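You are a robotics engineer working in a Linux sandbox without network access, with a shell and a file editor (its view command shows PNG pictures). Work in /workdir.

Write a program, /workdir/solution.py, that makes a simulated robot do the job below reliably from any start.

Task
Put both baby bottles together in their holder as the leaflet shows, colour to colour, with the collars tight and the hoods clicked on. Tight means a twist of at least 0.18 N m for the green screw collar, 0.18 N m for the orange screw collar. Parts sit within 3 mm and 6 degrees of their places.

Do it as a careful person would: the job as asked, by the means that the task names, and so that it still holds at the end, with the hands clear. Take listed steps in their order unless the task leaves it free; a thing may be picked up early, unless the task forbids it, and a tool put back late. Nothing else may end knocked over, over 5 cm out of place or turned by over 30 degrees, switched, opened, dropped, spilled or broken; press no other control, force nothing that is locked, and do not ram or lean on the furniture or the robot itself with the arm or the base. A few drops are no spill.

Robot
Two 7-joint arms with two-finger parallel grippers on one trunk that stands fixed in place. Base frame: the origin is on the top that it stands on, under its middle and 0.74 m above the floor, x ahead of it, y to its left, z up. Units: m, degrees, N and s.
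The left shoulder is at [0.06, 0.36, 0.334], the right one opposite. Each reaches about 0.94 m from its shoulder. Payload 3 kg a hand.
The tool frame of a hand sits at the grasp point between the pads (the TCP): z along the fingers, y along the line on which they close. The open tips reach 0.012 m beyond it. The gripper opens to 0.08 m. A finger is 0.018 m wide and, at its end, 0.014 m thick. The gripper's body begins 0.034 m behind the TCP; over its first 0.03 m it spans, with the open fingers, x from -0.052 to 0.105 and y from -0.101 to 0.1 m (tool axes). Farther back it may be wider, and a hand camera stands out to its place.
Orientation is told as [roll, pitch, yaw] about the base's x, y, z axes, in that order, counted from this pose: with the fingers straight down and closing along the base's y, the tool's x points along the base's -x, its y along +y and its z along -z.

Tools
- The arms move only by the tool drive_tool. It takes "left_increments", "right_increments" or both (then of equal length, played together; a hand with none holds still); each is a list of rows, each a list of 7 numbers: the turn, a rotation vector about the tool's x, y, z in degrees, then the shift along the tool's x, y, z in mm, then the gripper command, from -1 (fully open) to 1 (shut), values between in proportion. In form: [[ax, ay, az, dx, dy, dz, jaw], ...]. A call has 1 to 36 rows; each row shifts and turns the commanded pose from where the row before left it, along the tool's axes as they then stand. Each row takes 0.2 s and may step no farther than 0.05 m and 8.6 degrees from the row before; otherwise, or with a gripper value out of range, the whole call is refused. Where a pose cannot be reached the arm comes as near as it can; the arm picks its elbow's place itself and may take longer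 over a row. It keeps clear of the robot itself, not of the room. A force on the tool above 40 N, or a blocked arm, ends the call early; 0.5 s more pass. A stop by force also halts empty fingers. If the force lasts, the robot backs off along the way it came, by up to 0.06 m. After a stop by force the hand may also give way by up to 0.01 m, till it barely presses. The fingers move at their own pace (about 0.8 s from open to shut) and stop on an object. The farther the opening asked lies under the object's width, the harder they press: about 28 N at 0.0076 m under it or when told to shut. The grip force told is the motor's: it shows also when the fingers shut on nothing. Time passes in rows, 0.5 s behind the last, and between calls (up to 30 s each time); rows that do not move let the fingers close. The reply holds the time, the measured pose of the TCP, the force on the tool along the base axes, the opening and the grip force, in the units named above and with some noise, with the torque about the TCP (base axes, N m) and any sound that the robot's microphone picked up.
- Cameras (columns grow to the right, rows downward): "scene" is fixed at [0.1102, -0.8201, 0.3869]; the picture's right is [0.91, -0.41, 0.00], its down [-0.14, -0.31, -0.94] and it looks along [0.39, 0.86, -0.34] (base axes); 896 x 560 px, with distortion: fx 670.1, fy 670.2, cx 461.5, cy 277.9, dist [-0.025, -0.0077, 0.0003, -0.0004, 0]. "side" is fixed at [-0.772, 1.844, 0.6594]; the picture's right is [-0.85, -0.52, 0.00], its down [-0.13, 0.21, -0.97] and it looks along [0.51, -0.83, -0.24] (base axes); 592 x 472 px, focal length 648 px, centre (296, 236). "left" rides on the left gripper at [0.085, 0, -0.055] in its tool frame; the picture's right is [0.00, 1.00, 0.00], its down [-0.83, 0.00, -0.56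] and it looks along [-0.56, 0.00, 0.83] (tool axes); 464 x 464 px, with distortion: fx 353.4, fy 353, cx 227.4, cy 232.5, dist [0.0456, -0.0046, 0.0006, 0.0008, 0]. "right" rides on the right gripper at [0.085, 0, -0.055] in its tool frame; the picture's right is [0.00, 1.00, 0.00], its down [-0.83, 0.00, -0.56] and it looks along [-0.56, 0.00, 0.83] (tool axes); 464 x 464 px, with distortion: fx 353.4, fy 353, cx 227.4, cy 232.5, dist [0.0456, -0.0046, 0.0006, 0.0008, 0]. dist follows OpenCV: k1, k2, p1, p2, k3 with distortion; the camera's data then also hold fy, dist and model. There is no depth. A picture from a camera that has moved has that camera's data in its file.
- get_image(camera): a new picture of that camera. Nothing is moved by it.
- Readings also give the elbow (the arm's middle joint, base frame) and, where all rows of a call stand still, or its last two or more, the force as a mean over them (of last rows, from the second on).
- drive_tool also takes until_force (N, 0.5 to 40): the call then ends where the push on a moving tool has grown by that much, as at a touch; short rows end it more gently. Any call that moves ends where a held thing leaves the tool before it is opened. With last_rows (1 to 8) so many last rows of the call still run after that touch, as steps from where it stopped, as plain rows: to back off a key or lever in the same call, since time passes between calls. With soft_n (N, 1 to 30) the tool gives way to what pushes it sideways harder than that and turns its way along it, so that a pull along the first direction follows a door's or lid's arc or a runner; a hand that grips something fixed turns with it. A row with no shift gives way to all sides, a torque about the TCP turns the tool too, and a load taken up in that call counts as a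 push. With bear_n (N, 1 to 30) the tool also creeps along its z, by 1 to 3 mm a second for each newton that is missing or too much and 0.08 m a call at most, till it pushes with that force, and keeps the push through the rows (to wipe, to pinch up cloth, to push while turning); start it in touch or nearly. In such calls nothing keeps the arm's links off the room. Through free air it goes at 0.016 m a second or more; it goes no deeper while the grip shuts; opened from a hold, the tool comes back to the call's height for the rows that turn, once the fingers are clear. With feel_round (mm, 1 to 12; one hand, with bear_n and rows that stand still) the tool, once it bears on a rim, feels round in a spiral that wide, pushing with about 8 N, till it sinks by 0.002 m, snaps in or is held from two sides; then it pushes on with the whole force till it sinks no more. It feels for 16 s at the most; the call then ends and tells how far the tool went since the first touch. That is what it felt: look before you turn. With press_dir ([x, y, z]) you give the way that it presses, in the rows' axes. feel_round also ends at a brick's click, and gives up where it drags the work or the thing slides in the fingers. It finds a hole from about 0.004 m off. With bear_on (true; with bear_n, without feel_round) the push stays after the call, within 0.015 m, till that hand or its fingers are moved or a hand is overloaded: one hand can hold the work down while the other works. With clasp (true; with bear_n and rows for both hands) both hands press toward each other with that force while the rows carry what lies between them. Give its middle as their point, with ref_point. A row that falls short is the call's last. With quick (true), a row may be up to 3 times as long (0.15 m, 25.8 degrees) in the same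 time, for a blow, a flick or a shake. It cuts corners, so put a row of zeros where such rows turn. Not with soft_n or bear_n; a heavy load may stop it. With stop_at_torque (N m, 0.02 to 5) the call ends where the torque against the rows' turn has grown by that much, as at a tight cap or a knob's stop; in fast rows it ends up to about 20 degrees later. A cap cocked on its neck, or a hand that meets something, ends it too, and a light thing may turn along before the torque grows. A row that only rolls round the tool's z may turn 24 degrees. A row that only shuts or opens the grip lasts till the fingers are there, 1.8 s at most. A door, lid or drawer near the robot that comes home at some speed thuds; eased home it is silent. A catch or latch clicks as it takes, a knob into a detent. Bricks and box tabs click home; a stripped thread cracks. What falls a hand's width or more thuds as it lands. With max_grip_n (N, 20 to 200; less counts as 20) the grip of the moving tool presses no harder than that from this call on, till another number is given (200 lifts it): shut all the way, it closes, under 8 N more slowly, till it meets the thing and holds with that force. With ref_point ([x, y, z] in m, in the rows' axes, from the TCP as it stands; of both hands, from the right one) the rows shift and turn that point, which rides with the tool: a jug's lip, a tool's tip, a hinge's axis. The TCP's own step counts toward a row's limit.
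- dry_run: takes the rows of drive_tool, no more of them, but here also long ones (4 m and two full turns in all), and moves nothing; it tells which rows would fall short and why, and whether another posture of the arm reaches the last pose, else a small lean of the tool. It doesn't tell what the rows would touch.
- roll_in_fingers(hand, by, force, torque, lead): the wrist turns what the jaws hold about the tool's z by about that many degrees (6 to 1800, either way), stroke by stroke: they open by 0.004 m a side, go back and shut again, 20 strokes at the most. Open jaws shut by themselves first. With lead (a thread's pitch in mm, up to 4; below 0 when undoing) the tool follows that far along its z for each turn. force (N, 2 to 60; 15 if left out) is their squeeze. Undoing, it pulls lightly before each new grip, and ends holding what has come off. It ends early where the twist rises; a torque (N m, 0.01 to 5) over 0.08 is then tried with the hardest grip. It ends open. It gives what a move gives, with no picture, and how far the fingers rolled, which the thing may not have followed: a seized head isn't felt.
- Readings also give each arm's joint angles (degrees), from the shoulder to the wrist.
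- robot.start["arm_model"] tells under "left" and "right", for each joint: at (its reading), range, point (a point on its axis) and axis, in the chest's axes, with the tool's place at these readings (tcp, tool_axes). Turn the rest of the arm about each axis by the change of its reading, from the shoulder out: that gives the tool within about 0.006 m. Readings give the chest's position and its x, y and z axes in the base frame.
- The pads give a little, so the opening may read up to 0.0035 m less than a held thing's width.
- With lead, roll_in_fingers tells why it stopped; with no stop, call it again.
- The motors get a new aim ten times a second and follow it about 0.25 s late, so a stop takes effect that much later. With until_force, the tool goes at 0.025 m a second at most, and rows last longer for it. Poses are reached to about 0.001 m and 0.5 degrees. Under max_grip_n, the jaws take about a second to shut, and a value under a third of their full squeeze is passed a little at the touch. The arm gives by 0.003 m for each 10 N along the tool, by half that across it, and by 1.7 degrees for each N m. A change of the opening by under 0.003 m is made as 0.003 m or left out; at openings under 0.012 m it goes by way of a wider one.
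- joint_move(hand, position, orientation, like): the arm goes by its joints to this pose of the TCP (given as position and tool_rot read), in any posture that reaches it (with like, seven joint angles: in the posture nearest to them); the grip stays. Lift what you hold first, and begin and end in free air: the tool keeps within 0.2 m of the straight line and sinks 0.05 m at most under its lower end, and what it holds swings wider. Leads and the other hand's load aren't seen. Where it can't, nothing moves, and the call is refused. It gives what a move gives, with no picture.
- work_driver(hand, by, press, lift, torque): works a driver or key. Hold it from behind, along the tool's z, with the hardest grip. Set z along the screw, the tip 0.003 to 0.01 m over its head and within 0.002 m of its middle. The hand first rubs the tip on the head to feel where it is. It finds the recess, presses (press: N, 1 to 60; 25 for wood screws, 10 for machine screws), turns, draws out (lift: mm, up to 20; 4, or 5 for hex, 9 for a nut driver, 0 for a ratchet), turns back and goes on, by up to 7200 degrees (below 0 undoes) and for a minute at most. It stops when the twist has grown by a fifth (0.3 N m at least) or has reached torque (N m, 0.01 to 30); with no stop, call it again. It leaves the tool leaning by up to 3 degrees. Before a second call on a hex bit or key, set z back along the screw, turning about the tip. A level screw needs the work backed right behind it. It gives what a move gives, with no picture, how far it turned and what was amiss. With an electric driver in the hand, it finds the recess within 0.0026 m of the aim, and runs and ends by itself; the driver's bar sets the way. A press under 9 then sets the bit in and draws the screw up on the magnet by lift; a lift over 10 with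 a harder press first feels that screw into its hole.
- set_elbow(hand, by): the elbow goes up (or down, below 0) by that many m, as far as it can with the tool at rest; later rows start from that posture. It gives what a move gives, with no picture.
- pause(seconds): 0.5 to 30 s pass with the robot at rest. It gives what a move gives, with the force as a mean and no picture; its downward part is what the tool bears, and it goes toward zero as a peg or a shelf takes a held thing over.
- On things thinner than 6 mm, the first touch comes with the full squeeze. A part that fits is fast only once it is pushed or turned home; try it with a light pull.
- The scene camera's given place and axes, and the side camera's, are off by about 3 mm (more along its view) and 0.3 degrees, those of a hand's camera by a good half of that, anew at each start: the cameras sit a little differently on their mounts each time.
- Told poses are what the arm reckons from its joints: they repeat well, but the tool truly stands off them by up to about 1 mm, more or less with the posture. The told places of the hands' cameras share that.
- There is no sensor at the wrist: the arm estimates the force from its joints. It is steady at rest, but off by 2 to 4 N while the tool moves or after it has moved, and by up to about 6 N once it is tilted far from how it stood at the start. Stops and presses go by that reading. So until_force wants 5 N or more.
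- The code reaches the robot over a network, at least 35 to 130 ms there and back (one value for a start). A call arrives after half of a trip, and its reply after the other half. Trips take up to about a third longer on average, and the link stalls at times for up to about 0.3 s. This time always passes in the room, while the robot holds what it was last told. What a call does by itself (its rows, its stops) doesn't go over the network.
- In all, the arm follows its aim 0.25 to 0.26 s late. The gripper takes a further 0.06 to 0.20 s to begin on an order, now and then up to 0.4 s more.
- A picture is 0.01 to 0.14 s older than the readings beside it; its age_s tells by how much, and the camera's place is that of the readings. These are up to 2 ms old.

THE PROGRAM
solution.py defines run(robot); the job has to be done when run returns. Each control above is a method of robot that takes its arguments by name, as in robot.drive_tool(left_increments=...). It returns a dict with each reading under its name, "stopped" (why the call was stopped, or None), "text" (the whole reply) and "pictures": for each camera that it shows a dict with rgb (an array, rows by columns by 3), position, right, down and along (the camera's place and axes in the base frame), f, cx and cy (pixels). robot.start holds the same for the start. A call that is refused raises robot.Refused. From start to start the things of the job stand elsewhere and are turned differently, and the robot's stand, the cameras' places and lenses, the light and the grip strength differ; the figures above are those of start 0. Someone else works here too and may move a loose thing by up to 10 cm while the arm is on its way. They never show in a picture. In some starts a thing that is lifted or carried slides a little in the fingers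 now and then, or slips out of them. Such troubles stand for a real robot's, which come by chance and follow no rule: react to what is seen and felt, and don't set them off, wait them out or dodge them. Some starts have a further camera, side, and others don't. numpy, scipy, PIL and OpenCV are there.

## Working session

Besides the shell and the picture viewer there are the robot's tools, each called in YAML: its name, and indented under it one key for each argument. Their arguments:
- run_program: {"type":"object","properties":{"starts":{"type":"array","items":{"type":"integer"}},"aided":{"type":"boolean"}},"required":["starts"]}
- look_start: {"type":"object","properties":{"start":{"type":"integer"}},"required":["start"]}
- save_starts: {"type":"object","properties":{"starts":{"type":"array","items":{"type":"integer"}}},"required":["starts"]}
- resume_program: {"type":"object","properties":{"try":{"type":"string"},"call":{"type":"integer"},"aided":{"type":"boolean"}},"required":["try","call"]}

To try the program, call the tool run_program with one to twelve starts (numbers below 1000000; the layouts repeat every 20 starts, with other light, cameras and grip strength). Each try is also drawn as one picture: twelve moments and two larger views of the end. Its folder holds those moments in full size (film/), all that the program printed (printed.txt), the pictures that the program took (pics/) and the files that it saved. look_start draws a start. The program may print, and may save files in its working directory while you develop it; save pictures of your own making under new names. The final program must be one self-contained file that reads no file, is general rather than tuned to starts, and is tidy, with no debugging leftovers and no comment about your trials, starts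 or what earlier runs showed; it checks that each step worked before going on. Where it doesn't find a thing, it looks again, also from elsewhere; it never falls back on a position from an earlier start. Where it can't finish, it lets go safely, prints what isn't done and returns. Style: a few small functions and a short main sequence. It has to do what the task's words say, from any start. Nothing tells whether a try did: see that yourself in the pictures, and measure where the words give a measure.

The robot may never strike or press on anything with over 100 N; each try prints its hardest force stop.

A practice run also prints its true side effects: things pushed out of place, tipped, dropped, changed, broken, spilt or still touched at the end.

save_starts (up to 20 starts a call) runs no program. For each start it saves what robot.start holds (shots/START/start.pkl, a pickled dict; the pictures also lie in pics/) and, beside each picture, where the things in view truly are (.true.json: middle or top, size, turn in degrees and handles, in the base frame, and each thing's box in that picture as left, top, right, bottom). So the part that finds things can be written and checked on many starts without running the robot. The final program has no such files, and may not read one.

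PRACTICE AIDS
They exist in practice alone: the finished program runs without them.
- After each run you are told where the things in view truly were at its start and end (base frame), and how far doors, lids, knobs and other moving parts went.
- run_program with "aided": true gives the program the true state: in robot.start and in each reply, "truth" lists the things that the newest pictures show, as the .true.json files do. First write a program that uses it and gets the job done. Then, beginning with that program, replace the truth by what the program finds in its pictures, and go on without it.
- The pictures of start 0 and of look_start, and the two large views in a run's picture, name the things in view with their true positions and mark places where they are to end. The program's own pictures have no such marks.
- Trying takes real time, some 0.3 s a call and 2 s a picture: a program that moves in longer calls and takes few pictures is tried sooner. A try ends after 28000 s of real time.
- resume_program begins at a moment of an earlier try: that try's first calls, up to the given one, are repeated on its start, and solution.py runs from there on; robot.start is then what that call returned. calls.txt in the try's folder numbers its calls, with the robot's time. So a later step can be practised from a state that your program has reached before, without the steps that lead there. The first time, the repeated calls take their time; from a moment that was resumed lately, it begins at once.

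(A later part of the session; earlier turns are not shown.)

```bash
cd /workdir && cat src/b_sight.py
```

```text
# ---------------------------------------------------------------- shapes in pictures

FAINT_EDGE = 0.012
SCATTER = np.vstack([np.zeros(5), np.random.default_rng(0).normal(size=(400, 5))])

# Where a thing is seen, how well its edges match, the share of them that is in view, and the colours of its faces.
Sighting = namedtuple('Sighting', 'foot axis score shown colours', defaults=(UP, 0.0, 0.0, np.zeros((1, 3))))


class Solid:
    """Something turned about its z axis; each profile is a closed run of radius and height in mm."""

    def __init__(self, *profiles, shown=None):
        profiles = [np.array(profile, float) for profile in profiles]
        section = np.zeros((1200, 200), np.uint8)
        for profile in profiles:
            cv2.fillPoly(section, [np.int32(profile * 4 + [0, 400])], 1)
        self.section = cv2.erode(section, np.ones((5, 5))).astype(bool)
        self.profiles = [profile / 1000 for profile in profiles[-(shown or 0):]]
        self.length = self.profiles[-1][:, 1].max()

    def rest(self, axis):
        """From the spot on the ground under its middle to its foot, when it rests with that axis."""
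        radii, heights = self.profiles[-1].T
        return at(-axis * self.length / 2, max(0, (radii * np.hypot(*axis[:2]) - heights * axis[2]).max()))

    def hidden(self, points, eye):
        rays = eye - points
        rays /= np.linalg.norm(rays, axis=1, keepdims=True)
        along = points[:, None] + rays[:, None] * np.geomspace(0.001, 0.14, 90)[:, None]
        across = np.minimum(np.hypot(along[..., 0], along[..., 1]) * 4000, 199).astype(int)
        return self.section[np.clip(along[..., 2] * 4000 + 400, 0, 1199).astype(int), across].any(axis=1)

    def features(self, eye):
        """What shows from the eye: points on edges, the edges' directions there, and points on faces."""
        edges, faces = [], []
        towards, away = np.arctan2(eye[1], eye[0]), np.hypot(eye[0], eye[1])
        for profile in self.profiles:
            runs = np.roll(profile, -1, 0) - profile
            lengths = np.hypot(*runs.T)
            runs /= lengths[:, None]
            facing = lambda k, turns: runs[k, 1] * (away * np.cos(turns) - profile[k, 0]) > runs[k, 0] * (eye[2] - profile[k, 1])
            for k, (radius, height) in enumerate(profile):
                turns = np.linspace(-np.pi, np.pi, int(radius * 2500), endpoint=False)
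                before, after = facing(k - 1, turns), facing(k, turns)
                turns = towards + turns[before | after if runs[k - 1] @ runs[k] < 0.8 else before != after]
                edges.append((around(radius, turns, height), around(1, turns + np.pi / 2, 0)))
                radii, heights = (profile[k] + runs[k] * np.arange(0.0012, lengths[k], 0.0025)[:, None]).T
                turns = np.linspace(-np.pi, np.pi, 12, endpoint=False)
                faces += [around(r, towards + turns[facing(k, turns)], h) for r, h in zip(radii[::2], heights[::2])]
                if radius and runs[k, 1] > 0:
                    graze = (radius + runs[k, 0] * (eye[2] - height) / runs[k, 1]) / away
                    for turn in towards + np.arccos([graze] * 2) * [1, -1] if abs(graze) < 1 else []:
                        edges.append((around(radii, turn, heights), around(runs[k, 0], turn + 0 * radii, runs[k, 1])))
        points, directions = map(np.vstack, zip(*edges))
        shown, faces = ~self.hidden(points, eye), np.vstack(faces)
        return points[shown], directions[shown], faces[~self.hidden(faces, eye)]


def around(radius, turn, height):
    return np.stack(np.broadcast_arrays(radius * np.cos(turn), radius * np.sin(turn), height), -1)


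def frame_of(axis):
    """The least turn that takes the vertical to this axis."""
    return Rotation.align_vectors([axis], [UP])[0].as_matrix()


def sample(image, pixels):
    return cv2.remap(image, np.atleast_3d(pixels).astype(np.float32), None, cv2.INTER_LINEAR)


class Picture:
    def __init__(self, shot, mount=np.zeros(6), white=np.ones(3)):
        self.lens = np.array([[shot['f'], 0, shot['cx']], [0, shot.get('fy', shot['f']), shot['cy']], [0, 0, 1]])
        self.told = np.array(shot['position']), np.array([shot['right'], shot['down'], shot['along']])
        self.correct(mount)
        size = shot['rgb'].shape[1::-1]
        maps = cv2.initUndistortRectifyMap(self.lens, np.array(shot.get('dist', np.zeros(5))), None, self.lens, size, cv2.CV_32FC1)
        rgb = cv2.remap(shot['rgb'], *maps, cv2.INTER_CUBIC, borderMode=cv2.BORDER_REPLICATE).astype(np.float32)
        self.rgb = cv2.GaussianBlur(rgb, (0, 0), 1.0) / np.float32(white)
        self.free = np.ones(size[::-1], np.float32)
        tones = self.rgb @ np.float32([[0.5, 0.5, 0.5], [1.2, -1.2, 0], [0.6, 0.6, -1.2]]).T
        slopes = cv2.Scharr(tones, -1, 1, 0) / 32 + 1j * cv2.Scharr(tones, -1, 0, 1) / 32
        strength = cv2.dilate((np.abs(slopes) ** 2).sum(axis=2), np.ones((5, 5)))
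        faint = np.maximum(2 * np.median(strength), (FAINT_EDGE * (self.rgb.mean(axis=2) + 30)) ** 2)
        edges = (slopes ** 2).sum(axis=2) / (strength + faint)
        self.edges = np.dstack([edges.real, edges.imag]).astype(np.float32)
        self.soft_edges = cv2.GaussianBlur(self.edges, (0, 0), 1.5)

    def correct(self, mount):
        """Shifts and turns the camera from where it is told to be, in its own axes."""
        place, axes = self.told
        self.place = place + mount[:3] @ axes
        self.matrix = self.lens @ Rotation.from_rotvec(mount[3:6]).as_matrix() @ axes

    def pixels(self, points):
        seen = (points - self.place) @ self.matrix.T
        return seen[..., :2] / np.maximum(seen[..., 2:], 0.01)

    def spots(self, pixels, z):
        rays = np.insert(np.array(pixels, float), 2, 1, axis=-1) @ np.linalg.inv(self.matrix).T
        return self.place + rays * (z - self.place[2]) / rays[..., 2:]

    def cover(self, points):
        """Takes no account of what lies behind these points."""
        cv2.fillConvexPoly(self.free, cv2.convexHull(np.int32(self.pixels(points))), 0)

    def erase(self, points):
        """Wipes out the colours and edges among these points."""
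        for layer in (self.rgb, self.edges, self.soft_edges):
            cv2.fillConvexPoly(layer, cv2.convexHull(np.int32(self.pixels(points))), (0, 0, 0))

    def tint_near(self, points, tint):
        mask = np.float32(has_tint(self.rgb, tint)).reshape(self.free.shape)
        size = int(20 / np.linalg.norm(points.mean(axis=0) - self.place))
        return sample(cv2.blur(mask, (size, size)), self.pixels(points)[None])[0] > 0.03

    def shows(self, points):
        return sample(self.free, self.pixels(points)[None])[0] > 0.99 if len(points) else np.zeros(0, bool)

    def outline(self, solid, foot, axis):
        """The solid's free edge points about its foot, their slants in the picture, and its free faces."""
        frame = frame_of(axis)
        points, directions, faces = (part @ frame.T for part in solid.features((self.place - foot) @ frame))
        run = (self.pixels(foot + points + directions * 1e-4) - self.pixels(foot + points)) @ [1, 1j]
        slant = -(run / np.abs(run)) ** 2
        free = self.shows(foot + points)
        return points[free], np.stack([slant.real, slant.imag], -1)[free], faces[self.shows(foot + faces)], free.mean()

    def match(self, points, slants, soft=False):
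        """How well each set of points lies on edges of those slants, up to 1."""
        return np.einsum('ijk,jk->i', sample(self.soft_edges if soft else self.edges, self.pixels(points)), slants) / len(slants)


def fit(picture, solid, foot, spread, tilt=0.0, axis=UP, pull=0.0):
    """The pose near the given one in which the solid's edges lie best on the picture's."""
    spread, half = np.array([*spread, *np.radians([tilt, tilt])]), solid.length / 2
    middle, tips, best = foot + axis * half, frame_of(axis)[:, :2].T, np.zeros(5)
    seen = Sighting(foot, axis)
    for stage, scales in enumerate(([1, 1, 0.5], [0.4, 0.25, 0.15], [0.1, 0.05])):
        points, slants, faces, share = picture.outline(solid, seen.foot, seen.axis)
        if share < 0.3:
            return Sighting(foot, axis)
        start = best
        for scale in scales:
            tries = best + SCATTER * spread * scale
            moved = seen.foot + (tries - start)[:, None, :3] + points
            if tilt:
                moved = moved + np.cross(((tries - start)[:, 3:] @ tips)[:, None], points - seen.axis * half)
            scores = picture.match(moved, slants, soft=stage == 0)
            k = np.argmax(scores - pull * ((tries / (spread + 1e-9)) ** 2).sum(axis=1))
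            best = tries[k]
        turned = Rotation.from_rotvec(best[3:] @ tips).apply(axis)
        seen = Sighting(middle + best[:3] - turned * half, turned, float(scores[k]), share)
    return seen._replace(colours=sample(picture.rgb, picture.pixels(seen.foot + faces)[None])[0]) if len(faces) else seen


def square(reach, step):
    ticks = np.arange(-int(reach / step), int(reach / step) + 1) * step
    return np.stack(np.meshgrid(ticks, ticks, [0.0]), -1).reshape(-1, 3)


def search(picture, solid, middle, reach, axes=(UP,), tint=None):
    """The likeliest poses of the solid resting on the level of that point and within reach of it, best first."""
    found, tiles = [], middle + square(reach + 0.02, 0.04)
    if reach:
        tiles = tiles[picture.shows(tiles + UP * solid.length / 2)]
    if reach and tint and len(tiles):
        tiles = tiles[picture.tint_near(tiles + UP * 0.015, tint)]
    for tile in tiles:
        step, finds = np.linalg.norm(tile + UP * solid.length - picture.place) / 140, []
        for axis in axes:
            points, slants, _, share = picture.outline(solid, tile + solid.rest(axis), axis)
            if share > 0.5:
                tries = tile + solid.rest(axis) + square(0.02 + step / 2, step)
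                scores = picture.match(tries[:, None] + points[::2], slants[::2], soft=True)
                finds.append((scores.max(), tries[scores.argmax()], axis, step))
        found += sorted(finds, key=lambda find: -find[0])[:3]
    fits = [fit(picture, solid, foot, (step, step, 0), axis=axis)
            for _, foot, axis, step in sorted(found, key=lambda find: -find[0])[:8]]
    return sorted(fits, key=lambda seen: -seen.score)


# From and to which hue, and from and to which depth of colour.
TINTS = {'green': (70, 175, 0.12, 1), 'orange': (8, 65, 0.18, 1), 'blue': (185, 230, 0.28, 1),
         'white': (0, 360, 0, 0.25), 'amber': (25, 75, 0.12, 1)}


def hue_and_depth(colours):
    return cv2.cvtColor(np.float32(colours).reshape(-1, 1, 3), cv2.COLOR_RGB2HSV)[:, 0, :2].T


def has_tint(colours, tint):
    (hue, depth), (low, high, least, most) = hue_and_depth(colours), TINTS[tint]
    return (low <= hue) & (hue <= high) & (least <= depth) & (depth <= most) & colours.reshape(-1, 3).any(axis=1)


def tinted(seen, tint):
    """The share of what was seen that has this tint."""
    return has_tint(seen.colours, tint).mean()


def calibrate(pictures, solid, feet):
    """The shift and turn of a hand's camera on its mount that makes its pictures of standing things agree."""
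    mount, top = np.zeros(6), UP * solid.length
    told = lambda picture, foot: np.append(picture.pixels(foot + top) / 0.6, np.linalg.norm(foot + top - picture.place) / 0.001)

    def misfit(guess):
        for picture in pictures:
            picture.correct(guess[:6])
        errors = [told(picture, at(guess[6 + 2 * k:], 0)) - seen for picture, k, seen in sightings]
        return np.concatenate(errors + [guess[:6] / [0.0015, 0.0015, 0.003, 0.0025, 0.0025, 0.0025]])

    for spread in (0.004, 0.001):
        fits = [(picture, k, fit(picture, solid, foot, [spread] * 3)) for picture in pictures for k, foot in enumerate(feet)]
        sightings = [(picture, k, told(picture, seen.foot)) for picture, k, seen in fits if seen.score > 0.4]
        best = least_squares(misfit, np.concatenate([mount] + [foot[:2] for foot in feet]), x_scale=0.001, loss='soft_l1').x
        mount, feet = best[:6], [at(xy, 0) for xy in best[6:].reshape(-1, 2)]
    return mount, feet, np.sum(np.abs(misfit(best)[:-6]).reshape(-1, 3).max(axis=1) < 3)
```

```bash
cd /workdir && cat src/c_job.py
```

```text
# ---------------------------------------------------------------- the parts and what is known of them

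# profile: radius and height (mm); tint: none for the bottle's own colour; sure: the least match that counts;
# lies: the tilts at which it may rest after a fall; tips: the height on it that the fingertips go down to;
# opening, width: the jaws before and on it; leans: those that suit the hand; seat: its foot's height on the stack;
# fall: how far above that it is let go; slack: how much earlier it may touch.
Kind = namedtuple('Kind', 'profile tint sure lies tips opening width leans seat fall slack')
KINDS = {
    'bottle': Kind([(0, 0), (24.5, 0), (26, 1.5), (26, 88), (19, 102.5), (19, 116), (16.8, 116), (16.8, 102), (21, 86), (21, 3), (0, 3)],
                   None, 0.36, (90, 15), 0.073, 0.072, 0.051, (0, 10), 0.009, 0.0, 0.028),
    'tube': Kind([(0, 0), (3.8, 0), (3.8, 68.5), (15.7, 82.5), (15.7, 88.5), (19, 88.5), (19, 90.5), (7, 90.5), (7, 102.5), (5.2, 104), (0, 104)],
                 'blue', 0.3, (80, 15), 0.092, 0.036, 0.013, (0, 10), 0.0375, 0.0, 0.014),
    'ring': Kind([(8.3, 0), (19, 0), (19, 4.5), (8.3, 4.5)],
                 'white', 0.48, (15,), -0.003, 0.056, 0.0373, (0, 10), 0.1283, 0.004, 0.004),
    'teat': Kind([(0, 0), (19, 0), (19, 2), (13.5, 2), (13.8, 9), (12.8, 16), (9.2, 22), (5.5, 28), (5.5, 34), (3.4, 37), (0, 38)],
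                 'amber', 0.4, (113, 15), 0.0055, 0.05, 0.021, (0, 30, 45), 0.133, 0.0095, 0.012),
    'collar': Kind([(20, 0), (25.8, 0), (25.8, 15), (23.5, 15), (21.7, 25), (14, 25), (14, 23), (20, 23)],
                   None, 0.46, (179, 112, 90, 15), 0.006, 0.07, 0.051, (0, 30, 45), 0.1195, 0.0, 0.015),
    'hood': Kind([(0, 0), (27, 0), (27, 23.5), (24, 37), (15.7, 48.6), (0, 48.6)],
                 None, 0.46, (102, 90, 179, 15), 0.009, 0.072, 0.0535, (0, 30, 45), 0.1285, 0.0, 0.006),
}
SOLIDS = {name: Solid(kind.profile) for name, kind in KINDS.items()}
CUP = [(0, 8.6), (0, 7), (30.8, 7), (30.8, 8.6), (31.5, 40), (28.6, 40), (27.5, 8.6)]
COLOURS = ('green', 'orange')
CUP_SPACING, TRAY_FLOOR, RING_POST, PLATE = 0.11, 0.004, 0.013, 0.009
TIGHT_SEAT, CLICKED_SEAT, TIGHT_TWIST = 0.112, 0.1275, 0.18

# What a hand holds: from the grasp point to its foot in the tool's axes, the lean at which it is upright,
# and how often it may still be tried on the stack in this grip.
Load = namedtuple('Load', 'part hang lean tries')


def posts_of(profile, foot, axis=UP):
    """Upright posts that together hold a part, each as x, y, radius and top."""
    outline = np.vstack([np.linspace(a, b, int(abs(b[1] - a[1]) / 20) + 1, endpoint=False)
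                         for a, b in zip(profile, np.roll(profile, -1, 0))]) / 1000
    return [(*(foot + axis * height)[:2], radius, foot[2] + axis[2] * height + np.hypot(*axis[:2]) * radius)
            for radius, height in outline if radius]


class Job:
    """What is known of the room. A part is a colour and the name of a kind; a stack is a cup with what is in it."""

    def __init__(self, robot):
        self.arms = [Arm(robot, 'left'), Arm(robot, 'right')]
        self.hands, self.cups, self.trays = {}, {}, {}
        self.loose, self.strayed = {}, set()
        self.fitted = {colour: {} for colour in COLOURS}
        self.fixtures = [(0, 0, 0.06, 1.0)]
        self.setbacks = 0

    def other(self, arm):
        return self.arms[arm is self.arms[0]]

    def profiles(self, colour):
        return [np.array(CUP)] + [np.add(KINDS[name].profile, (0, z * 1000)) for name, z in self.fitted[colour].items()]

    def top(self, colour):
        return np.vstack(self.profiles(colour))[:, 1].max() / 1000

    def things(self, *but):
        """Loose parts and stacks as posts, but for the parts and the colours' stacks named."""
        posts = [posts_of(KINDS[part[1]].profile, *seen[:2]) for part, seen in self.loose.items() if part not in but]
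        posts += [posts_of(profile, cup) for colour, cup in self.cups.items() if colour not in but
                  for profile in self.profiles(colour)]
        return sum(posts, [])

    def plate(self):
        return [(x, y, 0.046, PLATE) for x, y, _ in np.linspace(*self.cups.values(), 5)]

    def obstacles(self, *but):
        return np.array(self.things(*but) + self.plate() + self.fixtures)

    def ground(self, xy):
        if any(apart(xy, post) < post[2] for post in self.plate()):
            return PLATE
        return TRAY_FLOOR * any((np.abs(axes @ (xy - middle)[:2]) < [0.14, 0.15]).all() for middle, axes in self.trays.values())

    def way(self, arm, goal):
        """The way to the goal over all that stands near it, with room for what the hand holds."""
        here = arm.pose
        if apart(here.place, goal.place) < 0.008 and abs(here.yaw - goal.yaw) + abs(here.lean - goal.lean) < 5:
            return [goal]
        line, leans = np.linspace(here.place, goal.place, 12), (here.lean, goal.lean)
        sweep = 0.13 + 0.003 * np.abs(leans).max()
        tops = [top for x, y, _, top in self.things() if np.hypot(line[:, 0] - x, line[:, 1] - y).min() < sweep]
        hang = max(FINGERTIP, -min(map(body_height, leans)), np.linalg.norm(arm.load.hang) if arm.load else 0)
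        height = max(tops + [0.045]) + hang + 0.025
        return [raised(pose, max(height, pose.place[2])) for pose in (here, goal)] + [goal]


def all_round(arm, place):
    return arm.natural_yaw(place) + np.arange(-140, 141, 10)


def best_pose(job, arm, choices, jaws, but, way):
    """Of poses with their costs, a cheap one that comes easy to the arm, is clear and is in reach along its way."""
    posts, options, dice = job.obstacles(*but), [], np.random.default_rng(job.setbacks)
    gap_at = lambda pose: min(clearance(pose, jaws, posts), wrist_clearance(pose, arm.shoulder, posts))
    for cost, pose in choices:
        stretch = apart(pose.place + tilted(pose.lean, pose.yaw) * 0.19, arm.shoulder)
        if stretch > 0.2 and pose.place[2] + body_height(pose.lean) > TRAY_FLOOR + 0.002 and (gap := gap_at(pose)) > 0.0005:
            cost += abs(pose.yaw - arm.natural_yaw(pose.place)) / 100 + 40 * max(0, 0.32 - stretch) + 300 * max(0, 0.015 - gap)
            options.append((cost + dice.random() * min(job.setbacks / 4, 1.5), pose))
    for _, pose in sorted(options, key=lambda option: option[0])[:80]:
        stops = way(pose)
        passed = (between(a, b, share) for a, b in zip(stops, stops[1:]) for share in (0.2, 0.4, 0.6, 0.8, 1))
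        if all(gap_at(there) > 0 for there in passed) and arm.reaches(*stops):
            return pose
    raise Setback('no clear way for the hand')


def room_at(spot, posts):
    return gap_between(at(spot, -1)[None], posts)


# ---------------------------------------------------------------- finding things

def overviews(job, arm, *targets):
    """Pictures from well above each target and then from around the first, each with the spot it is aimed at."""
    if not arm.load:
        arm.set_jaws(FULL_OPENING)
    for target in [*targets, *(targets[0] + heading(turn) * 0.15 for turn in (180, 90, -90, 0))]:
        target = np.array([np.clip(target[0], 0.16, 0.44), target[1], 0.0])
        for yaw in (0, -45 * arm.side, 45 * arm.side):
            way = job.way(arm, view_pose(target, 0.42, yaw, 30))
            if arm.reaches(*way):
                arm.move(*way)
                yield arm.look(), target
                break


def convincing(seen, part, share=1.0, tint=0.4):
    kind = KINDS[part[1]]
    return seen.score > kind.sure * share and tinted(seen, kind.tint or part[0]) > tint


def resting_axes(name, tilts):
    """Upright, and all round at each of these tilts."""
    size = max(SOLIDS[name].length, 0.045)
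    counts = [int(np.sin(np.radians(tilt)) * size * 450) + 1 for tilt in tilts]
    return [UP] + [tilted(tilt, 360 * k / count) for tilt, count in zip(tilts, counts) for k in range(count)]


def refined(picture, solid, seen):
    """A fallen part's pose fitted more closely; it may also be propped up on something."""
    if 45 < angle(seen.axis, UP) < 170:
        seen = fit(picture, solid, seen.foot, (0.002, 0.002, 0), 4, seen.axis, 0.004)
    propped = fit(picture, solid, seen.foot, (0.002, 0.002, 0.004), 5, seen.axis, 0.004)
    return propped if propped.score > seen.score + 0.06 and propped.foot[2] > solid.rest(propped.axis)[2] - 0.002 else seen


def best_sighting(job, picture, part, candidates, share=1.0):
    """The best candidate that is convincing and in a free place."""
    if part in job.strayed:
        candidates = [refined(picture, SOLIDS[part[1]], seen) for seen in candidates]
    taken = [seen.foot for other, seen in job.loose.items() if other != part] + list(job.cups.values())
    return max((seen for seen in candidates if convincing(seen, part, share)
                and (seen.foot[2] > 0.03 or all(apart(seen.foot, foot) > 0.02 for foot in taken))),
               key=lambda seen: seen.score + 0.4 * seen.shown - 0.06 * (4 < angle(seen.axis, UP) < 45), default=None)


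def search_fallen(job, picture, part, middle, reach):
    """Poses of a part that may lie in any way on the level of that point, among the things whose places are known."""
    colour, name = part
    for x, y, radius, top in job.things(part):
        picture.erase(np.vstack([at((x, y), 0) + around(radius + 0.001, RING_OF_TURNS, z) for z in (0.005, top)]))
    return search(picture, SOLIDS[name], middle, reach, resting_axes(name, KINDS[name].lies), KINDS[name].tint or colour)


def spot_on_stack(job, picture, part):
    """The part, if it is seen lying askew on its stack."""
    colour, name = part
    return best_sighting(job, picture, part, [
        seen for lift in (0, 0.007, 0.014) for seen in
        search(picture, SOLIDS[name], at(job.cups[colour], KINDS[name].seat + lift), 0, resting_axes(name, (12, 25)))[:2]])


def find_part(job, arm, part, near):
    """Looks for a part from above, first near that place and then all over the table."""
    job.strayed.add(part)
    job.loose.pop(part, None)
    places = [near, job.trays[arm.name][0], np.mean(list(job.cups.values()), axis=0), job.trays[job.other(arm).name][0]]
    for picture, middle in overviews(job, arm, *places):
        seen = best_sighting(job, picture, part, search_fallen(job, picture, part, at(middle, TRAY_FLOOR), 0.24))
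        if seen:
            job.loose[part] = seen
            return
    raise Trouble(f'the {" ".join(part)} is not to be seen anywhere')


def spot_stacks(job, picture, colour, near, reach):
    """Where that colour's stack may stand within reach of that place, best first."""
    for seen in search(picture, Solid(*job.profiles(colour)), near, reach):
        if seen.score > 0.3 and tinted(seen, colour) > 0.12 and (colour == 'green' or tinted(seen, 'green') < 0.12):
            yield seen


def find_stacks(job, arm, near):
    """Looks for both stacks from above; gives the picture that showed them."""
    for picture, middle in overviews(job, arm, near):
        first, second = (list(spot_stacks(job, picture, colour, middle, 0.2)) for colour in COLOURS)
        pairs = [(a, b) for a in first for b in second if abs(apart(a.foot, b.foot) - CUP_SPACING) < 0.008]
        if pairs:
            best = max(pairs, key=lambda pair: pair[0].score + pair[1].score)
            job.cups = {colour: seen.foot for colour, seen in zip(COLOURS, best)}
            return picture
    raise Trouble('the holder is not to be seen')


def see_stack(job, arm, picture, colour):
    """Notes where the stack's top is; if the stack has gone from its place, finds it and asks for a new try."""
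    for seen in search(picture, Solid(*job.profiles(colour)), job.cups[colour], 0)[:1]:
        if seen.score > 0.28 and apart(seen.foot, job.cups[colour]) < 0.012:
            job.cups[colour] = fit(picture, Solid(*job.profiles(colour), shown=1), seen.foot, (0.001, 0.001, 0), pull=0.004).foot
            return job.cups[colour]
    find_stacks(job, arm, job.cups[colour])
    raise Setback('the bottle was not where it had been')


def set_up_camera(job, arm):
    """Finds the holder, and from it the camera's white and how it sits on the hand; gives the view from above."""
    above = find_stacks(job, arm, np.array([0.36, 0.0, 0.0]))
    cups, pictures = list(job.cups.values()), [above]
    plate = np.vstack([cup + around(0.04, RING_OF_TURNS, PLATE) for cup in cups])
    colours = sample(above.rgb, above.pixels(plate)[None])[0] * arm.white
    white = np.median(colours[colours.min(axis=1) >= np.median(colours.min(axis=1))], axis=0)
    for turn in (-90, 0, 90):
        pose = Pose(at(np.mean(cups, axis=0), 0.2), arm.natural_yaw(cups[0] / 2 + cups[1] / 2) + turn, 0)
        arm.move(pose)
        arm.move(pose)
        pictures.append(arm.look())
    mount, cups, agreeing = calibrate(pictures, Solid(CUP), cups)
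    if agreeing < 5:
        raise Setback('the views of the holder do not agree')
    above.rgb *= np.float32(arm.white * white.mean() / white)
    arm.mount, arm.white, job.cups = mount, white / white.mean(), dict(zip(COLOURS, cups))
    return above


def note_leaflet(job, picture):
    """The leaflet leans away from where the table's colour gives way to paper."""
    xs = np.arange(max(cup[0] for cup in job.cups.values()) + 0.02, 0.68, 0.002)
    rows = np.stack(np.meshgrid(xs, np.arange(-0.1, 0.1, 0.005), [0.0], indexing='ij'), -1)[:, :, 0]
    depth = np.percentile(hue_and_depth(sample(picture.rgb, picture.pixels(rows)))[1].reshape(len(xs), -1), 75, axis=1)
    foot = xs[8 + np.argmax(np.convolve(depth, [-1] * 8 + [1] * 8, 'valid'))]
    job.fixtures += [(foot + 0.015 + 0.72 * z, y, 0.02, z + 0.02) for y in np.arange(-0.24, 0.25, 0.02) for z in np.arange(0, 0.26, 0.02)]


def note_tray(job, arm, socket, post):
    """A tray's rim, from the socket of its tube and the post of its ring."""
    across = (socket - post)[:2] / apart(socket, post)
    axes = np.array([np.array([across[1], -across[0]]) * np.sign(across[1]), across])
    middle, ticks = at(socket[:2] - axes[0] * 0.06, 0), np.linspace(-1, 1, 37)
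    rim = np.vstack([np.c_[ticks * 0 + side, ticks] for side in (1, -1)] + [np.c_[ticks, ticks * 0 + side] for side in (1, -1)])
    job.fixtures += [(*xy, 0.005, 0.016) for xy in middle[:2] + rim * [0.137, 0.147] @ axes]
    job.fixtures += [(*socket[:2], 0.009, 0.044), (*post[:2], 0.007, 0.0175)]
    job.trays[arm.name] = middle, axes


def find_set(job, arm):
    """Finds the six parts of the bottle on that arm's side."""
    found = {}
    for picture, middle in overviews(job, arm, np.array([0.37, arm.side * 0.35, 0.0])):
        finds = [(seen, name) for name in KINDS if name not in found
                 for seen in search(picture, SOLIDS[name], at(middle, RING_POST if name == 'ring' else TRAY_FLOOR), 0.22)
                 if seen.foot[1] * arm.side > 0.1 and any(convincing(seen, (colour, name)) for colour in COLOURS)]
        centre = np.median([seen.foot for seen in [*found.values(), *(seen for seen, _ in finds)]] or [middle], axis=0)
< truncated lines 271-376 >
..._round(arm, start)[::2] for lean in (0, 30, 50) if gain > 0]
    push = lambda pose: unit(at(middle - pose.place, 0)) * 0.07
    way = lambda pose: job.way(arm, raised(pose, 0.09)) + [pose, shifted(pose, push(pose))]
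    pose = best_pose(job, arm, choices, [0], [part], way)
    arm.grip(0)
    arm.move(*way(pose)[:-2])
    if arm.move(pose, step=0.01, until_force=8):
        arm.move(shifted(pose, push(pose)), step=0.01, until_force=10)
    arm.move(raised(arm.pose, 0.09), step=0.02)
    find_part(job, arm, part, middle)


def fetch(job, arm, part):
    """Comes down on the part by steps, looking at each, and grips it."""
    (colour, name), kind = part, KINDS[part[1]]
    top = max(post[3] for post in posts_of(kind.profile, *job.loose[part][:2]))
    hover = lambda pose: raised(pose, max(top + 0.045, pose.place[2] + 0.04, 0.09))
    but = [part, colour] if top > 0.125 else [part]
    try:
        pose = best_pose(job, arm, grasp_choices(job, arm, part), (kind.width, kind.opening), but,
                         lambda pose: job.way(arm, hover(pose)) + [pose])
    except Setback:
        nudge(job, arm, part)
        raise
    lift = pose.place[2] - grasp_pose(job, part, pose.yaw, pose.lean, 0).place[2]
    arm.set_jaws(kind.opening)
    arm.move(*job.way(arm, hover(pose)))
    for wide in (True, False):
        follow(job, arm, part, wide)
        goal = grasp_pose(job, part, pose.yaw, pose.lean, lift)
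        if not arm.move(raised(goal, max(goal.place[2], (top + 0.022) * wide)), step=0.01, until_force=10):
            raise Setback('the fingers met something')
    tool = follow(job, arm, part, False).tool
    width = arm.grip(kind.width - 0.0025 if name == 'hood' else 0, max_grip_n=20 if name == 'teat' else 200)
    if abs(width - kind.width) > (0.008 if name == 'teat' else 0.004) or arm.read('grip_force') < 5:
        raise Setback('the grip missed')
    arm.load = load_of(part, job.loose.pop(part), pose._replace(place=tool))
    arm.move(shifted(arm.pose, UP * 0.05), step=0.015)


def set_down(job, arm):
    """Stands the held part on a free spot of its tray, as nearly upright as the hand can turn it."""
    part, hang = arm.load[:2]
    kind, (_, lean, height), posts = KINDS[part[1]], standing(arm.load), job.obstacles()
    spots = at(job.trays[arm.name][0], height) + square(0.1, 0.025)
    rooms = [room_at(spot, posts) for spot in spots]
    choices = [(-40 * rooms[k], Pose(spots[k], yaw, lean)) for k in np.argsort(rooms)[-12:] if rooms[k] > 0.03
               for yaw in all_round(arm, spots[k])[::2]]
    way = lambda pose: job.way(arm, shifted(pose, UP * 0.02))
    pose = best_pose(job, arm, choices, (kind.width, kind.opening), [], lambda pose: way(pose) + [pose])
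    arm.move(*way(pose), step=0.025)
    arm.settle(shifted(pose, UP * 0.02))
    arm.move(shifted(pose, -UP * 0.002), step=0.005, until_force=8)
    arm.load, job.loose[part] = None, Sighting(at(arm.place + arm.axes @ hang, TRAY_FLOOR))
    job.strayed.add(part)
    arm.grip(kind.opening, max_grip_n=200)
    arm.move(shifted(arm.pose, UP * 0.06), step=0.012)


# ---------------------------------------------------------------- putting a part on

def see_load(arm, picture):
    """From the grasp point to the held part's foot, which may have slid down; the part is then masked."""
    name = arm.load.part[1]
    foot, play, slides = picture.tool + arm.axes @ arm.load.hang, 0.0008, np.arange(0, 0.02, 0.004)
    if name == 'bottle':
        foot, play = foot - UP * 0.024 * (arm.read('width') < 0.046), 0.0003
    fits = [fit(picture, SOLIDS[name], foot - UP * slide, (play, play, 0.0025), tilt=2 * (name != 'bottle'), pull=0.006)
            for slide in (slides[:1] if name in ('bottle', 'teat') else slides)]
    seen = max(fits, key=lambda seen: seen.score - 0.04 * (seen is not fits[0]))
    if seen.score > KINDS[name].sure * 0.9:
        foot = seen.foot
    picture.cover(foot + np.vstack([around(radius + 0.002, RING_OF_TURNS, height) for radius, height in SOLIDS[name].profiles[0]]))
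    return foot - picture.tool


def peek_shift(kind, lean, hang, gap):
    """How far ahead the hand must be for its camera to see past the held part to a target so far below."""
    behind, _, height = axes_of(180, lean) @ CAMERA_AT + UP * hang
    radius, spread = max(radius for radius, height in kind.profile if height < 3) / 1000, 1 + gap / height
    return max(behind + 0.038 - (behind - radius) * spread, behind - 0.4 * height * spread)


def carry(job, arm):
    """Takes the held part over its stack; gives the pose for each height of the part's foot."""
    (colour, name), lean = arm.load.part, arm.load.lean
    kind, hang, can_peek = KINDS[name], -(axes_of(0, lean) @ arm.load.hang)[2], -8 < lean < 53
    level = max(job.top(colour) + 0.03, max(map(job.top, COLOURS)) + 0.023)
    shift = peek_shift(kind, lean, hang, level - job.top(colour) + 0.01) * can_peek
    way = lambda pose: job.way(arm, shifted(raised(pose, level + hang), heading(pose.yaw) * shift))
    seat = at(job.cups[colour], kind.seat + kind.fall + hang)
    pose = best_pose(job, arm, [(0, Pose(seat, yaw, lean)) for yaw in all_round(arm, seat)], (kind.width, kind.width + 0.012),
                     [colour], lambda pose: way(pose) + [raised(pose, level + hang), pose])
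    arm.move(*way(pose), step=0.025)
    picture = arm.look()
    offset = see_load(arm, picture)
    target = see_stack(job, arm, picture, colour) if can_peek else job.cups[colour]
    aim = lambda z: pose._replace(place=at(target, z) - offset)
    arm.move(aim(level), step=0.02)
    return aim


def lower(job, arm, aim):
    """Lowers the held part to its seat and lets go of it."""
    colour, name = arm.load.part
    kind, top = KINDS[name], job.top(colour)
    arm.settle(aim(top + 0.008))
    if name != 'bottle' and top > kind.seat + 0.03 and arm.move(aim(kind.seat + 0.022), step=0.005, until_force=9):
        arm.settle(aim(kind.seat + 0.022))
    arm.move(aim(kind.seat + kind.fall - 0.0005), step=0.005, until_force=9)
    if arm.place[2] > aim(kind.seat + kind.fall + kind.slack).place[2] and 'snap' not in arm.heard:
        raise Setback('the part does not go down to its seat')
    arm.load = None
    arm.grip(0.032 if name == 'teat' else kind.width + 0.008, max_grip_n=200)
    arm.move(raised(arm.pose, max(kind.seat + SOLIDS[name].length + 0.018, arm.place[2] + 0.005)), step=0.012)


def see_seated(job, arm, part, seat):
    """Notes the part as fitted if it sits at that height, level and in line; looks from two sides before it says no."""
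    colour, name = part
    job.fitted[colour][name] = seat
    profiles, pose, natural = job.profiles(colour), arm.pose, arm.natural_yaw(job.cups[colour])
    solid = Solid(*(profile - (0, seat * 1000) for profile in profiles[-2:]), shown=1)
    yaw = pose.yaw if apart(pose.place, job.cups[colour]) < 0.02 else natural
    arm.set_jaws(FULL_OPENING)
    for turn in (0, np.copysign(60, natural - yaw)):
        height = max(job.top(colour) + 0.045, max(map(job.top, COLOURS)) + 0.02)
        arm.move(*job.way(arm, Pose(at(job.cups[colour], height), yaw + turn, np.clip(pose.lean, 0, 45))))
        picture = arm.look()
        below = fit(picture, Solid(*profiles), job.cups[colour], (0.002, 0.002, 0)).foot
        seen = fit(picture, solid, at(below, seat), (0.0012, 0.0012, 0.003), tilt=2.5, pull=0.004)
        if convincing(seen, part, 0.8, 0.56) and abs(seen.foot[2] - seat) < (0.005 if name == 'teat' else 0.003) \
                and angle(seen.axis, UP) < 5 and apart(seen.foot, below) < 0.004:
            job.cups[colour] = at(seen.foot, 0)
            return True
    return False


def put_on(job, arm, part):
    """Brings a part to its seat from wherever it is: loose, in the hand, or lost on the way."""
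    if part in job.loose:
        fetch(job, arm, part)
    if arm.load and not arm.load.tries:
        set_down(job, arm)
        raise Setback('the part does not stay upright')
    if arm.load:
        arm.load = arm.load._replace(tries=arm.load.tries - 1)
        lower(job, arm, carry(job, arm))
    if not see_seated(job, arm, part, KINDS[part[1]].seat):
        del job.fitted[part[0]][part[1]]
        job.strayed.add(part)
        job.loose[part] = spot_on_stack(job, arm.look(), part)
        if not job.loose[part]:
            find_part(job, arm, part, arm.last_held_at)
        raise Setback('the part does not sit right')


# ---------------------------------------------------------------- tightening and clicking

def plan_hold(job, colour):
    """The arm that can hold the bottle from the side, and its way there from above."""
    cup, posts, options = job.cups[colour], job.obstacles(colour), []
    for arm in job.arms:
        for turn in range(65, 181, 5):
            yaw = -arm.side * turn
            pose = Pose(at(cup, 0.09) + tilted(-65, yaw) * 0.007, yaw, -65)
            back = shifted(pose, -heading(yaw) * 0.02)
            gap = min(clearance(there, [0.075], posts[posts[:, 3] > 0.02]) for there in (pose, back))
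            if gap > 0.002:
                way = [Pose(at(cup, 0.26), yaw, 0), raised(back, 0.27), raised(back, 0.19), back, pose]
                options.append((abs(turn - 105) / 20000 - min(gap, 0.02), arm, way))
    for _, arm, way in sorted(options, key=lambda option: option[0]):
        if arm.reaches(*way):
            return arm, way
    raise Setback('no way to hold the bottle')


def twist(turner, holder, start):
    """Turns the collar stroke by stroke until both hands feel that it is tight."""
    twists, free = [], [0.0]
    for _ in range(32):
        before = turner.reply[f'{holder.name}_torque'][2]
        turner.drive([STILL + [1]] + [[0, 0, 15, 0, 0, 0.2, 1]] * 4, max_grip_n=28)
        own, held = turner.read('torque')[2], before - turner.reply[f'{holder.name}_torque'][2]
        down = turner.read('width') < 0.049
        twists.append(down * (own - np.median(free) + held) / 2)
        free += [own] * (not down)
        if any(np.sum(twists[-count:]) > TIGHT_TWIST * count + 0.22 for count in (1, 2, 3, 4)):
            return
        turner.drive([STILL + [turner.jaw]] + [[0, 0, -20, 0, 0, -0.8 / 3, turner.jaw]] * 3)
        if np.linalg.norm(turner.place - start.place) > 0.0012:
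            turner.settle(start)
    raise Setback('the collar does not get tight')


def screw_down(job, turner, holder, colour, yaw):
    turner.set_jaws(0.06)
    turner.move(Pose(at(job.cups[colour], 0.28), yaw, 0), Pose(at(job.cups[colour], 0.215), yaw, 0))
    try:
        start = Pose(at(see_stack(job, turner, turner.look(), colour), 0.141), yaw, 0)
        turner.settle(raised(start, 0.185))
        if not turner.move(start, step=0.005, until_force=12):
            raise Setback('the fingers met something')
        twist(turner, holder, start)
    finally:
        turner.grip(0.06, max_grip_n=200)
        turner.move(raised(turner.pose, 0.22), step=0.02)
        turner.park()


def tighten(job, _, part):
    """One hand holds the bottle while the other screws the collar down."""
    colour = part[0]
    for arm in job.arms:
        arm.park()
    holder, way = plan_hold(job, colour)
    planned, turner = job.cups[colour], job.other(holder)
    holder.set_jaws(0.075)
    holder.move(way[0])
    cup = see_stack(job, holder, holder.look(), colour)
    way = [shifted(pose, cup - planned) for pose in way]
    holder.move(*way[1:3])
    try:
        if not (holder.move(way[3], step=0.01, until_force=12) and holder.move(way[4], step=0.005, until_force=12)):
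            raise Setback('the holding hand met something')
        if abs(holder.grip(0, max_grip_n=200) - KINDS['bottle'].width) > 0.004:
            raise Setback('the grip missed the bottle')
        screw_down(job, turner, holder, colour, way[4].yaw + 180 * holder.side + 30)
    finally:
        holder.grip(0.06)
        holder.grip(0.075)
        holder.move(shifted(holder.pose, way[3].place - way[4].place), step=0.01)
        holder.move(way[1], step=0.03)
        holder.move(way[0], Pose(at(cup, 0.215), holder.natural_yaw(cup), 0))
    down = see_seated(job, holder, part, TIGHT_SEAT)
    holder.park()
    if not down:
        raise Setback('the collar is not down')


def click(job, arm, part):
    """Presses the hood down with shut fingers, harder each time, until it is heard to snap."""
    colour, top = part[0], job.top(part[0]) + FINGERTIP
    place = at(job.cups[colour], top)
    pose = best_pose(job, arm, [(lean / 50, Pose(place, yaw, lean)) for yaw in all_round(arm, place) for lean in (0, 10, 20)],
                     [0], [colour], lambda pose: [raised(pose, top + 0.04), pose])
    arm.move(*job.way(arm, raised(pose, top + 0.04)))
    pose = pose._replace(place=see_stack(job, arm, arm.look(), colour))
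    arm.grip(0)
    for force in (27, 32, 36):
        arm.settle(raised(pose, top + 0.008))
        arm.move(raised(pose, top - 0.015), step=0.002, until_force=force)
        if 'snap' in arm.heard:
            break
    arm.move(raised(pose, top + 0.03))
    arm.grip(FULL_OPENING)
    if not see_seated(job, arm, part, CLICKED_SEAT) or 'snap' not in arm.heard:
        raise Setback('the hood has not clicked on')


# ---------------------------------------------------------------- the job

STEPS = [(put_on, 'bottle'), (put_on, 'tube'), (put_on, 'ring'), (put_on, 'teat'), (put_on, 'collar'), (tighten, 'collar'),
         (put_on, 'hood'), (click, 'hood')]


def back_off(job, arm):
    """Straight up out of whatever the hand is in, with nothing but its load."""
    if not arm.load:
        arm.grip(arm.read('width') + 0.012 * (arm.read('grip_force') > 3), max_grip_n=200)
    hang = np.linalg.norm(arm.load.hang) if arm.load else FINGERTIP
    near = [top for x, y, _, top in job.things() if apart((x, y), arm.place) < 0.04]
    arm.move(raised(arm.pose, max(arm.place[2], max(near, default=0.05) + hang + 0.025)), step=0.015)


def persist(job, arm, step, *arguments):
    """Does a step, trying it again after setbacks."""
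    for job.setbacks in range(TRIES):
        try:
            return step(job, arm, *arguments)
        except Setback:
            with suppress(Setback):
                back_off(job, arm)
            if job.setbacks == TRIES - 1:
                raise


def run(robot):
    job = Job(robot)
    todo = [(step, (colour, name)) for step, name in STEPS for colour in COLOURS]
    try:
        survey(job)
        while todo:
            step, part = todo[0]
            arm = job.hands[part[0]]
            if step is put_on:
                arm.heard = ''
            persist(job, arm, step, part)
            arm.park()
            todo.pop(0)
    except (Trouble, robot.Refused) as trouble:
        for arm in job.arms:
            with suppress(Trouble, robot.Refused):
                if arm.load:
                    set_down(job, arm)
                arm.park()
        print(f'Stopped: {trouble}. Not done:', '; '.join(f'{step.__name__.replace("_", " ")} {" ".join(part)}' for step, part in todo))
```

```bash
cd /workdir && sed -n 262,382p src/c_job.py
```

```text
def find_set(job, arm):
    """Finds the six parts of the bottle on that arm's side."""
    found = {}
    for picture, middle in overviews(job, arm, np.array([0.37, arm.side * 0.35, 0.0])):
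        finds = [(seen, name) for name in KINDS if name not in found
                 for seen in search(picture, SOLIDS[name], at(middle, RING_POST if name == 'ring' else TRAY_FLOOR), 0.22)
                 if seen.foot[1] * arm.side > 0.1 and any(convincing(seen, (colour, name)) for colour in COLOURS)]
        centre = np.median([seen.foot for seen in [*found.values(), *(seen for seen, _ in finds)]] or [middle], axis=0)
        for seen, name in sorted(finds, key=lambda find: KINDS[find[1]].sure - find[0].score):
            taken = [(other.foot, 0.03) for other in found.values()] + [(cup, 0.05) for cup in job.cups.values()]
            if name not in found and apart(seen.foot, centre) < 0.22 and all(apart(seen.foot, foot) > gap for foot, gap in taken):
                found[name] = seen
        if len(found) == len(KINDS):
            colour = max(COLOURS, key=lambda colour: tinted(found['bottle'], colour))
            job.hands[colour] = arm
            job.loose.update({(colour, name): seen for name, seen in found.items()})
            return note_tray(job, arm, found['tube'].foot, found['ring'].foot)
    raise Trouble(f'not to be seen on the {arm.name}: {", ".join(name for name in KINDS if name not in found)}')


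def survey(job):
    for arm in job.arms:
        arm.park()
    for arm in job.arms:
        above = persist(job, arm, set_up_camera)
        find_set(job, arm)
        arm.park()
    note_leaflet(job, above)
    if len(job.hands) < len(COLOURS):
        raise Trouble('there is not one set of each colour')


# ---------------------------------------------------------------- taking a part

def grasp_pose(job, part, yaw, lean, lift):
    """The fingertips as far down the loose part as they may go, with the palm clear of it and the tips off the ground."""
    (foot, axis), back = job.loose[part][:2], tilted(lean, yaw)
    (radii, heights), slant = SOLIDS[part[1]].profiles[0].T, angle(axis, back)
    height = KINDS[part[1]].tips + finger_reach(slant)
    towards_palm = (heights - height) * (axis @ back) + radii * np.sin(np.radians(slant))
    place = foot + axis * height + back * max(0, towards_palm.max() - PALM)
    return Pose(at(place, max(place[2], job.ground(place) + finger_reach(lean) + 0.001) + lift), yaw, lean)


def load_of(part, seen, pose):
    """What the hand holds once it has shut on the part in that pose."""
    lean = (pose.lean - np.degrees(np.arctan2(seen.axis @ heading(pose.yaw), seen.axis[2])) + 180) % 360 - 180
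    ready = angle(seen.axis, UP) < 8 or part[1] == 'tube' and abs(lean) < 83
    return Load(part, (seen.foot - pose.place) @ axes_of(pose.yaw, pose.lean) * [1, 0, 1], lean, 3 * ready)


def standing(load):
    """The cost, the hand's lean and its height for setting the part down so that it is likeliest to stand."""
    name, solid, options = load.part[1], SOLIDS[load.part[1]], []
    steady = np.degrees(np.arctan2(solid.profiles[0][1, 0], solid.length / 2)) - 12
    for lean in range(-80, 86, 5):
        tilt = abs(lean - load.lean)
        rest = TRAY_FLOOR + solid.rest(tilted(tilt, 0))[2] - (axes_of(0, lean) @ load.hang)[2]
        fall = max(0, TRAY_FLOOR + 0.004 - body_height(lean) - rest)
        cost = tilt / 40 if tilt < steady else 10 + abs(tilt - KINDS[name].lies[0]) / 40
        options.append((cost + abs(lean - 10) / 100 + fall * (60 if name == 'collar' else 1000), lean, rest + fall))
    return min(options)


def grasp_choices(job, arm, part):
    """Poses with their costs; a fallen part is taken across its axis, so that the hand can turn it up."""
    seen, leans = job.loose[part], KINDS[part[1]].leans
    yaws, tilt = all_round(arm, seen.foot), angle(seen.axis, UP)
    if tilt < 8:
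        return [(lean / 50 + 3 * (lean not in leans), grasp_pose(job, part, yaw, lean, 0))
                for yaw in yaws for lean in ((0, 10, 30, 45) if part in job.strayed else leans)]
    if tilt < 172:
        yaws = [yaw for yaw in bearing(seen.axis) + np.arange(-360, 361, 180) if abs(yaw - np.mean(yaws)) < 180]
    choices = []
    for yaw, lean, lift in product(yaws, (-25, -15, 0, 10, 20, 30, 45, 55), (0, 0.004, 0.008)):
        pose = grasp_pose(job, part, yaw, lean, lift)
        load, off_axis = load_of(part, seen, pose), np.linalg.norm(np.cross(pose.place - seen.foot, seen.axis))
        if off_axis < 0.012:
            choices.append(((abs(load.lean - 20) / 40 if load.tries else standing(load)[0]) + 300 * max(lift, off_axis), pose))
    return choices


def follow(job, arm, part, wide):
    """Looks at the part again and notes its place; asks for a new try if that is not as the grasp was planned."""
    picture, was, solid = arm.look(), job.loose[part], SOLIDS[part[1]]
    middle, fallen = was.foot - solid.rest(was.axis), part in job.strayed
    candidates = search(picture, solid, middle, 0, [was.axis])
    if wide and not fallen:
        candidates += search(picture, solid, middle, 0.11)
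    elif wide and middle[2] < 0.1:
        middle = at(middle, job.ground(middle))
        candidates = search(picture, solid, middle, 0, [was.axis]) + search_fallen(job, picture, part, middle, 0.06)
    if not wide and not candidates:
        return picture
    seen = best_sighting(job, picture, part, candidates, 1 if wide else 0.75)
    if seen:
        job.loose[part] = seen
    elif wide:
        find_part(job, arm, part, was.foot)
    if not seen or apart(seen.foot, was.foot) > (0.007 if wide or fallen else 0.002) or angle(seen.axis, was.axis) > 7:
        raise Setback('the part was not where it had been')
    return picture


def nudge(job, arm, part):
    """Pushes a part that cannot be gripped where it lies towards open ground, with shut fingers."""
    seen, posts, choices = job.loose[part], job.obstacles(part), []
    middle = seen.foot + seen.axis * SOLIDS[part[1]].length / 2
    body = np.array(posts_of(KINDS[part[1]].profile, seen.foot, seen.axis))
    for along in map(heading, range(0, 360, 20)):
        start = middle - along * (((middle[:2] - body[:, :2]) @ along[:2] + body[:, 2]).max() + 0.02)
        start[2] = max(job.ground(start), job.ground(middle)) + 0.017
        gain = sum(room_at(middle + along * way, posts) - room_at(middle, posts) for way in (0.03, 0.06))
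        choices += [(-100 * gain, Pose(start, yaw, lean)) for yaw in all_round(arm, start)[::2] for lean in (0, 30, 50) if gain > 0]
    push = lambda pose: unit(at(middle - pose.place, 0)) * 0.07
    way = lambda pose: job.way(arm, raised(pose, 0.09)) + [pose, shifted(pose, push(pose))]
    pose = best_pose(job, arm, choices, [0], [part], way)
    arm.grip(0)
    arm.move(*way(pose)[:-2])
    if arm.move(pose, step=0.01, until_force=8):
```

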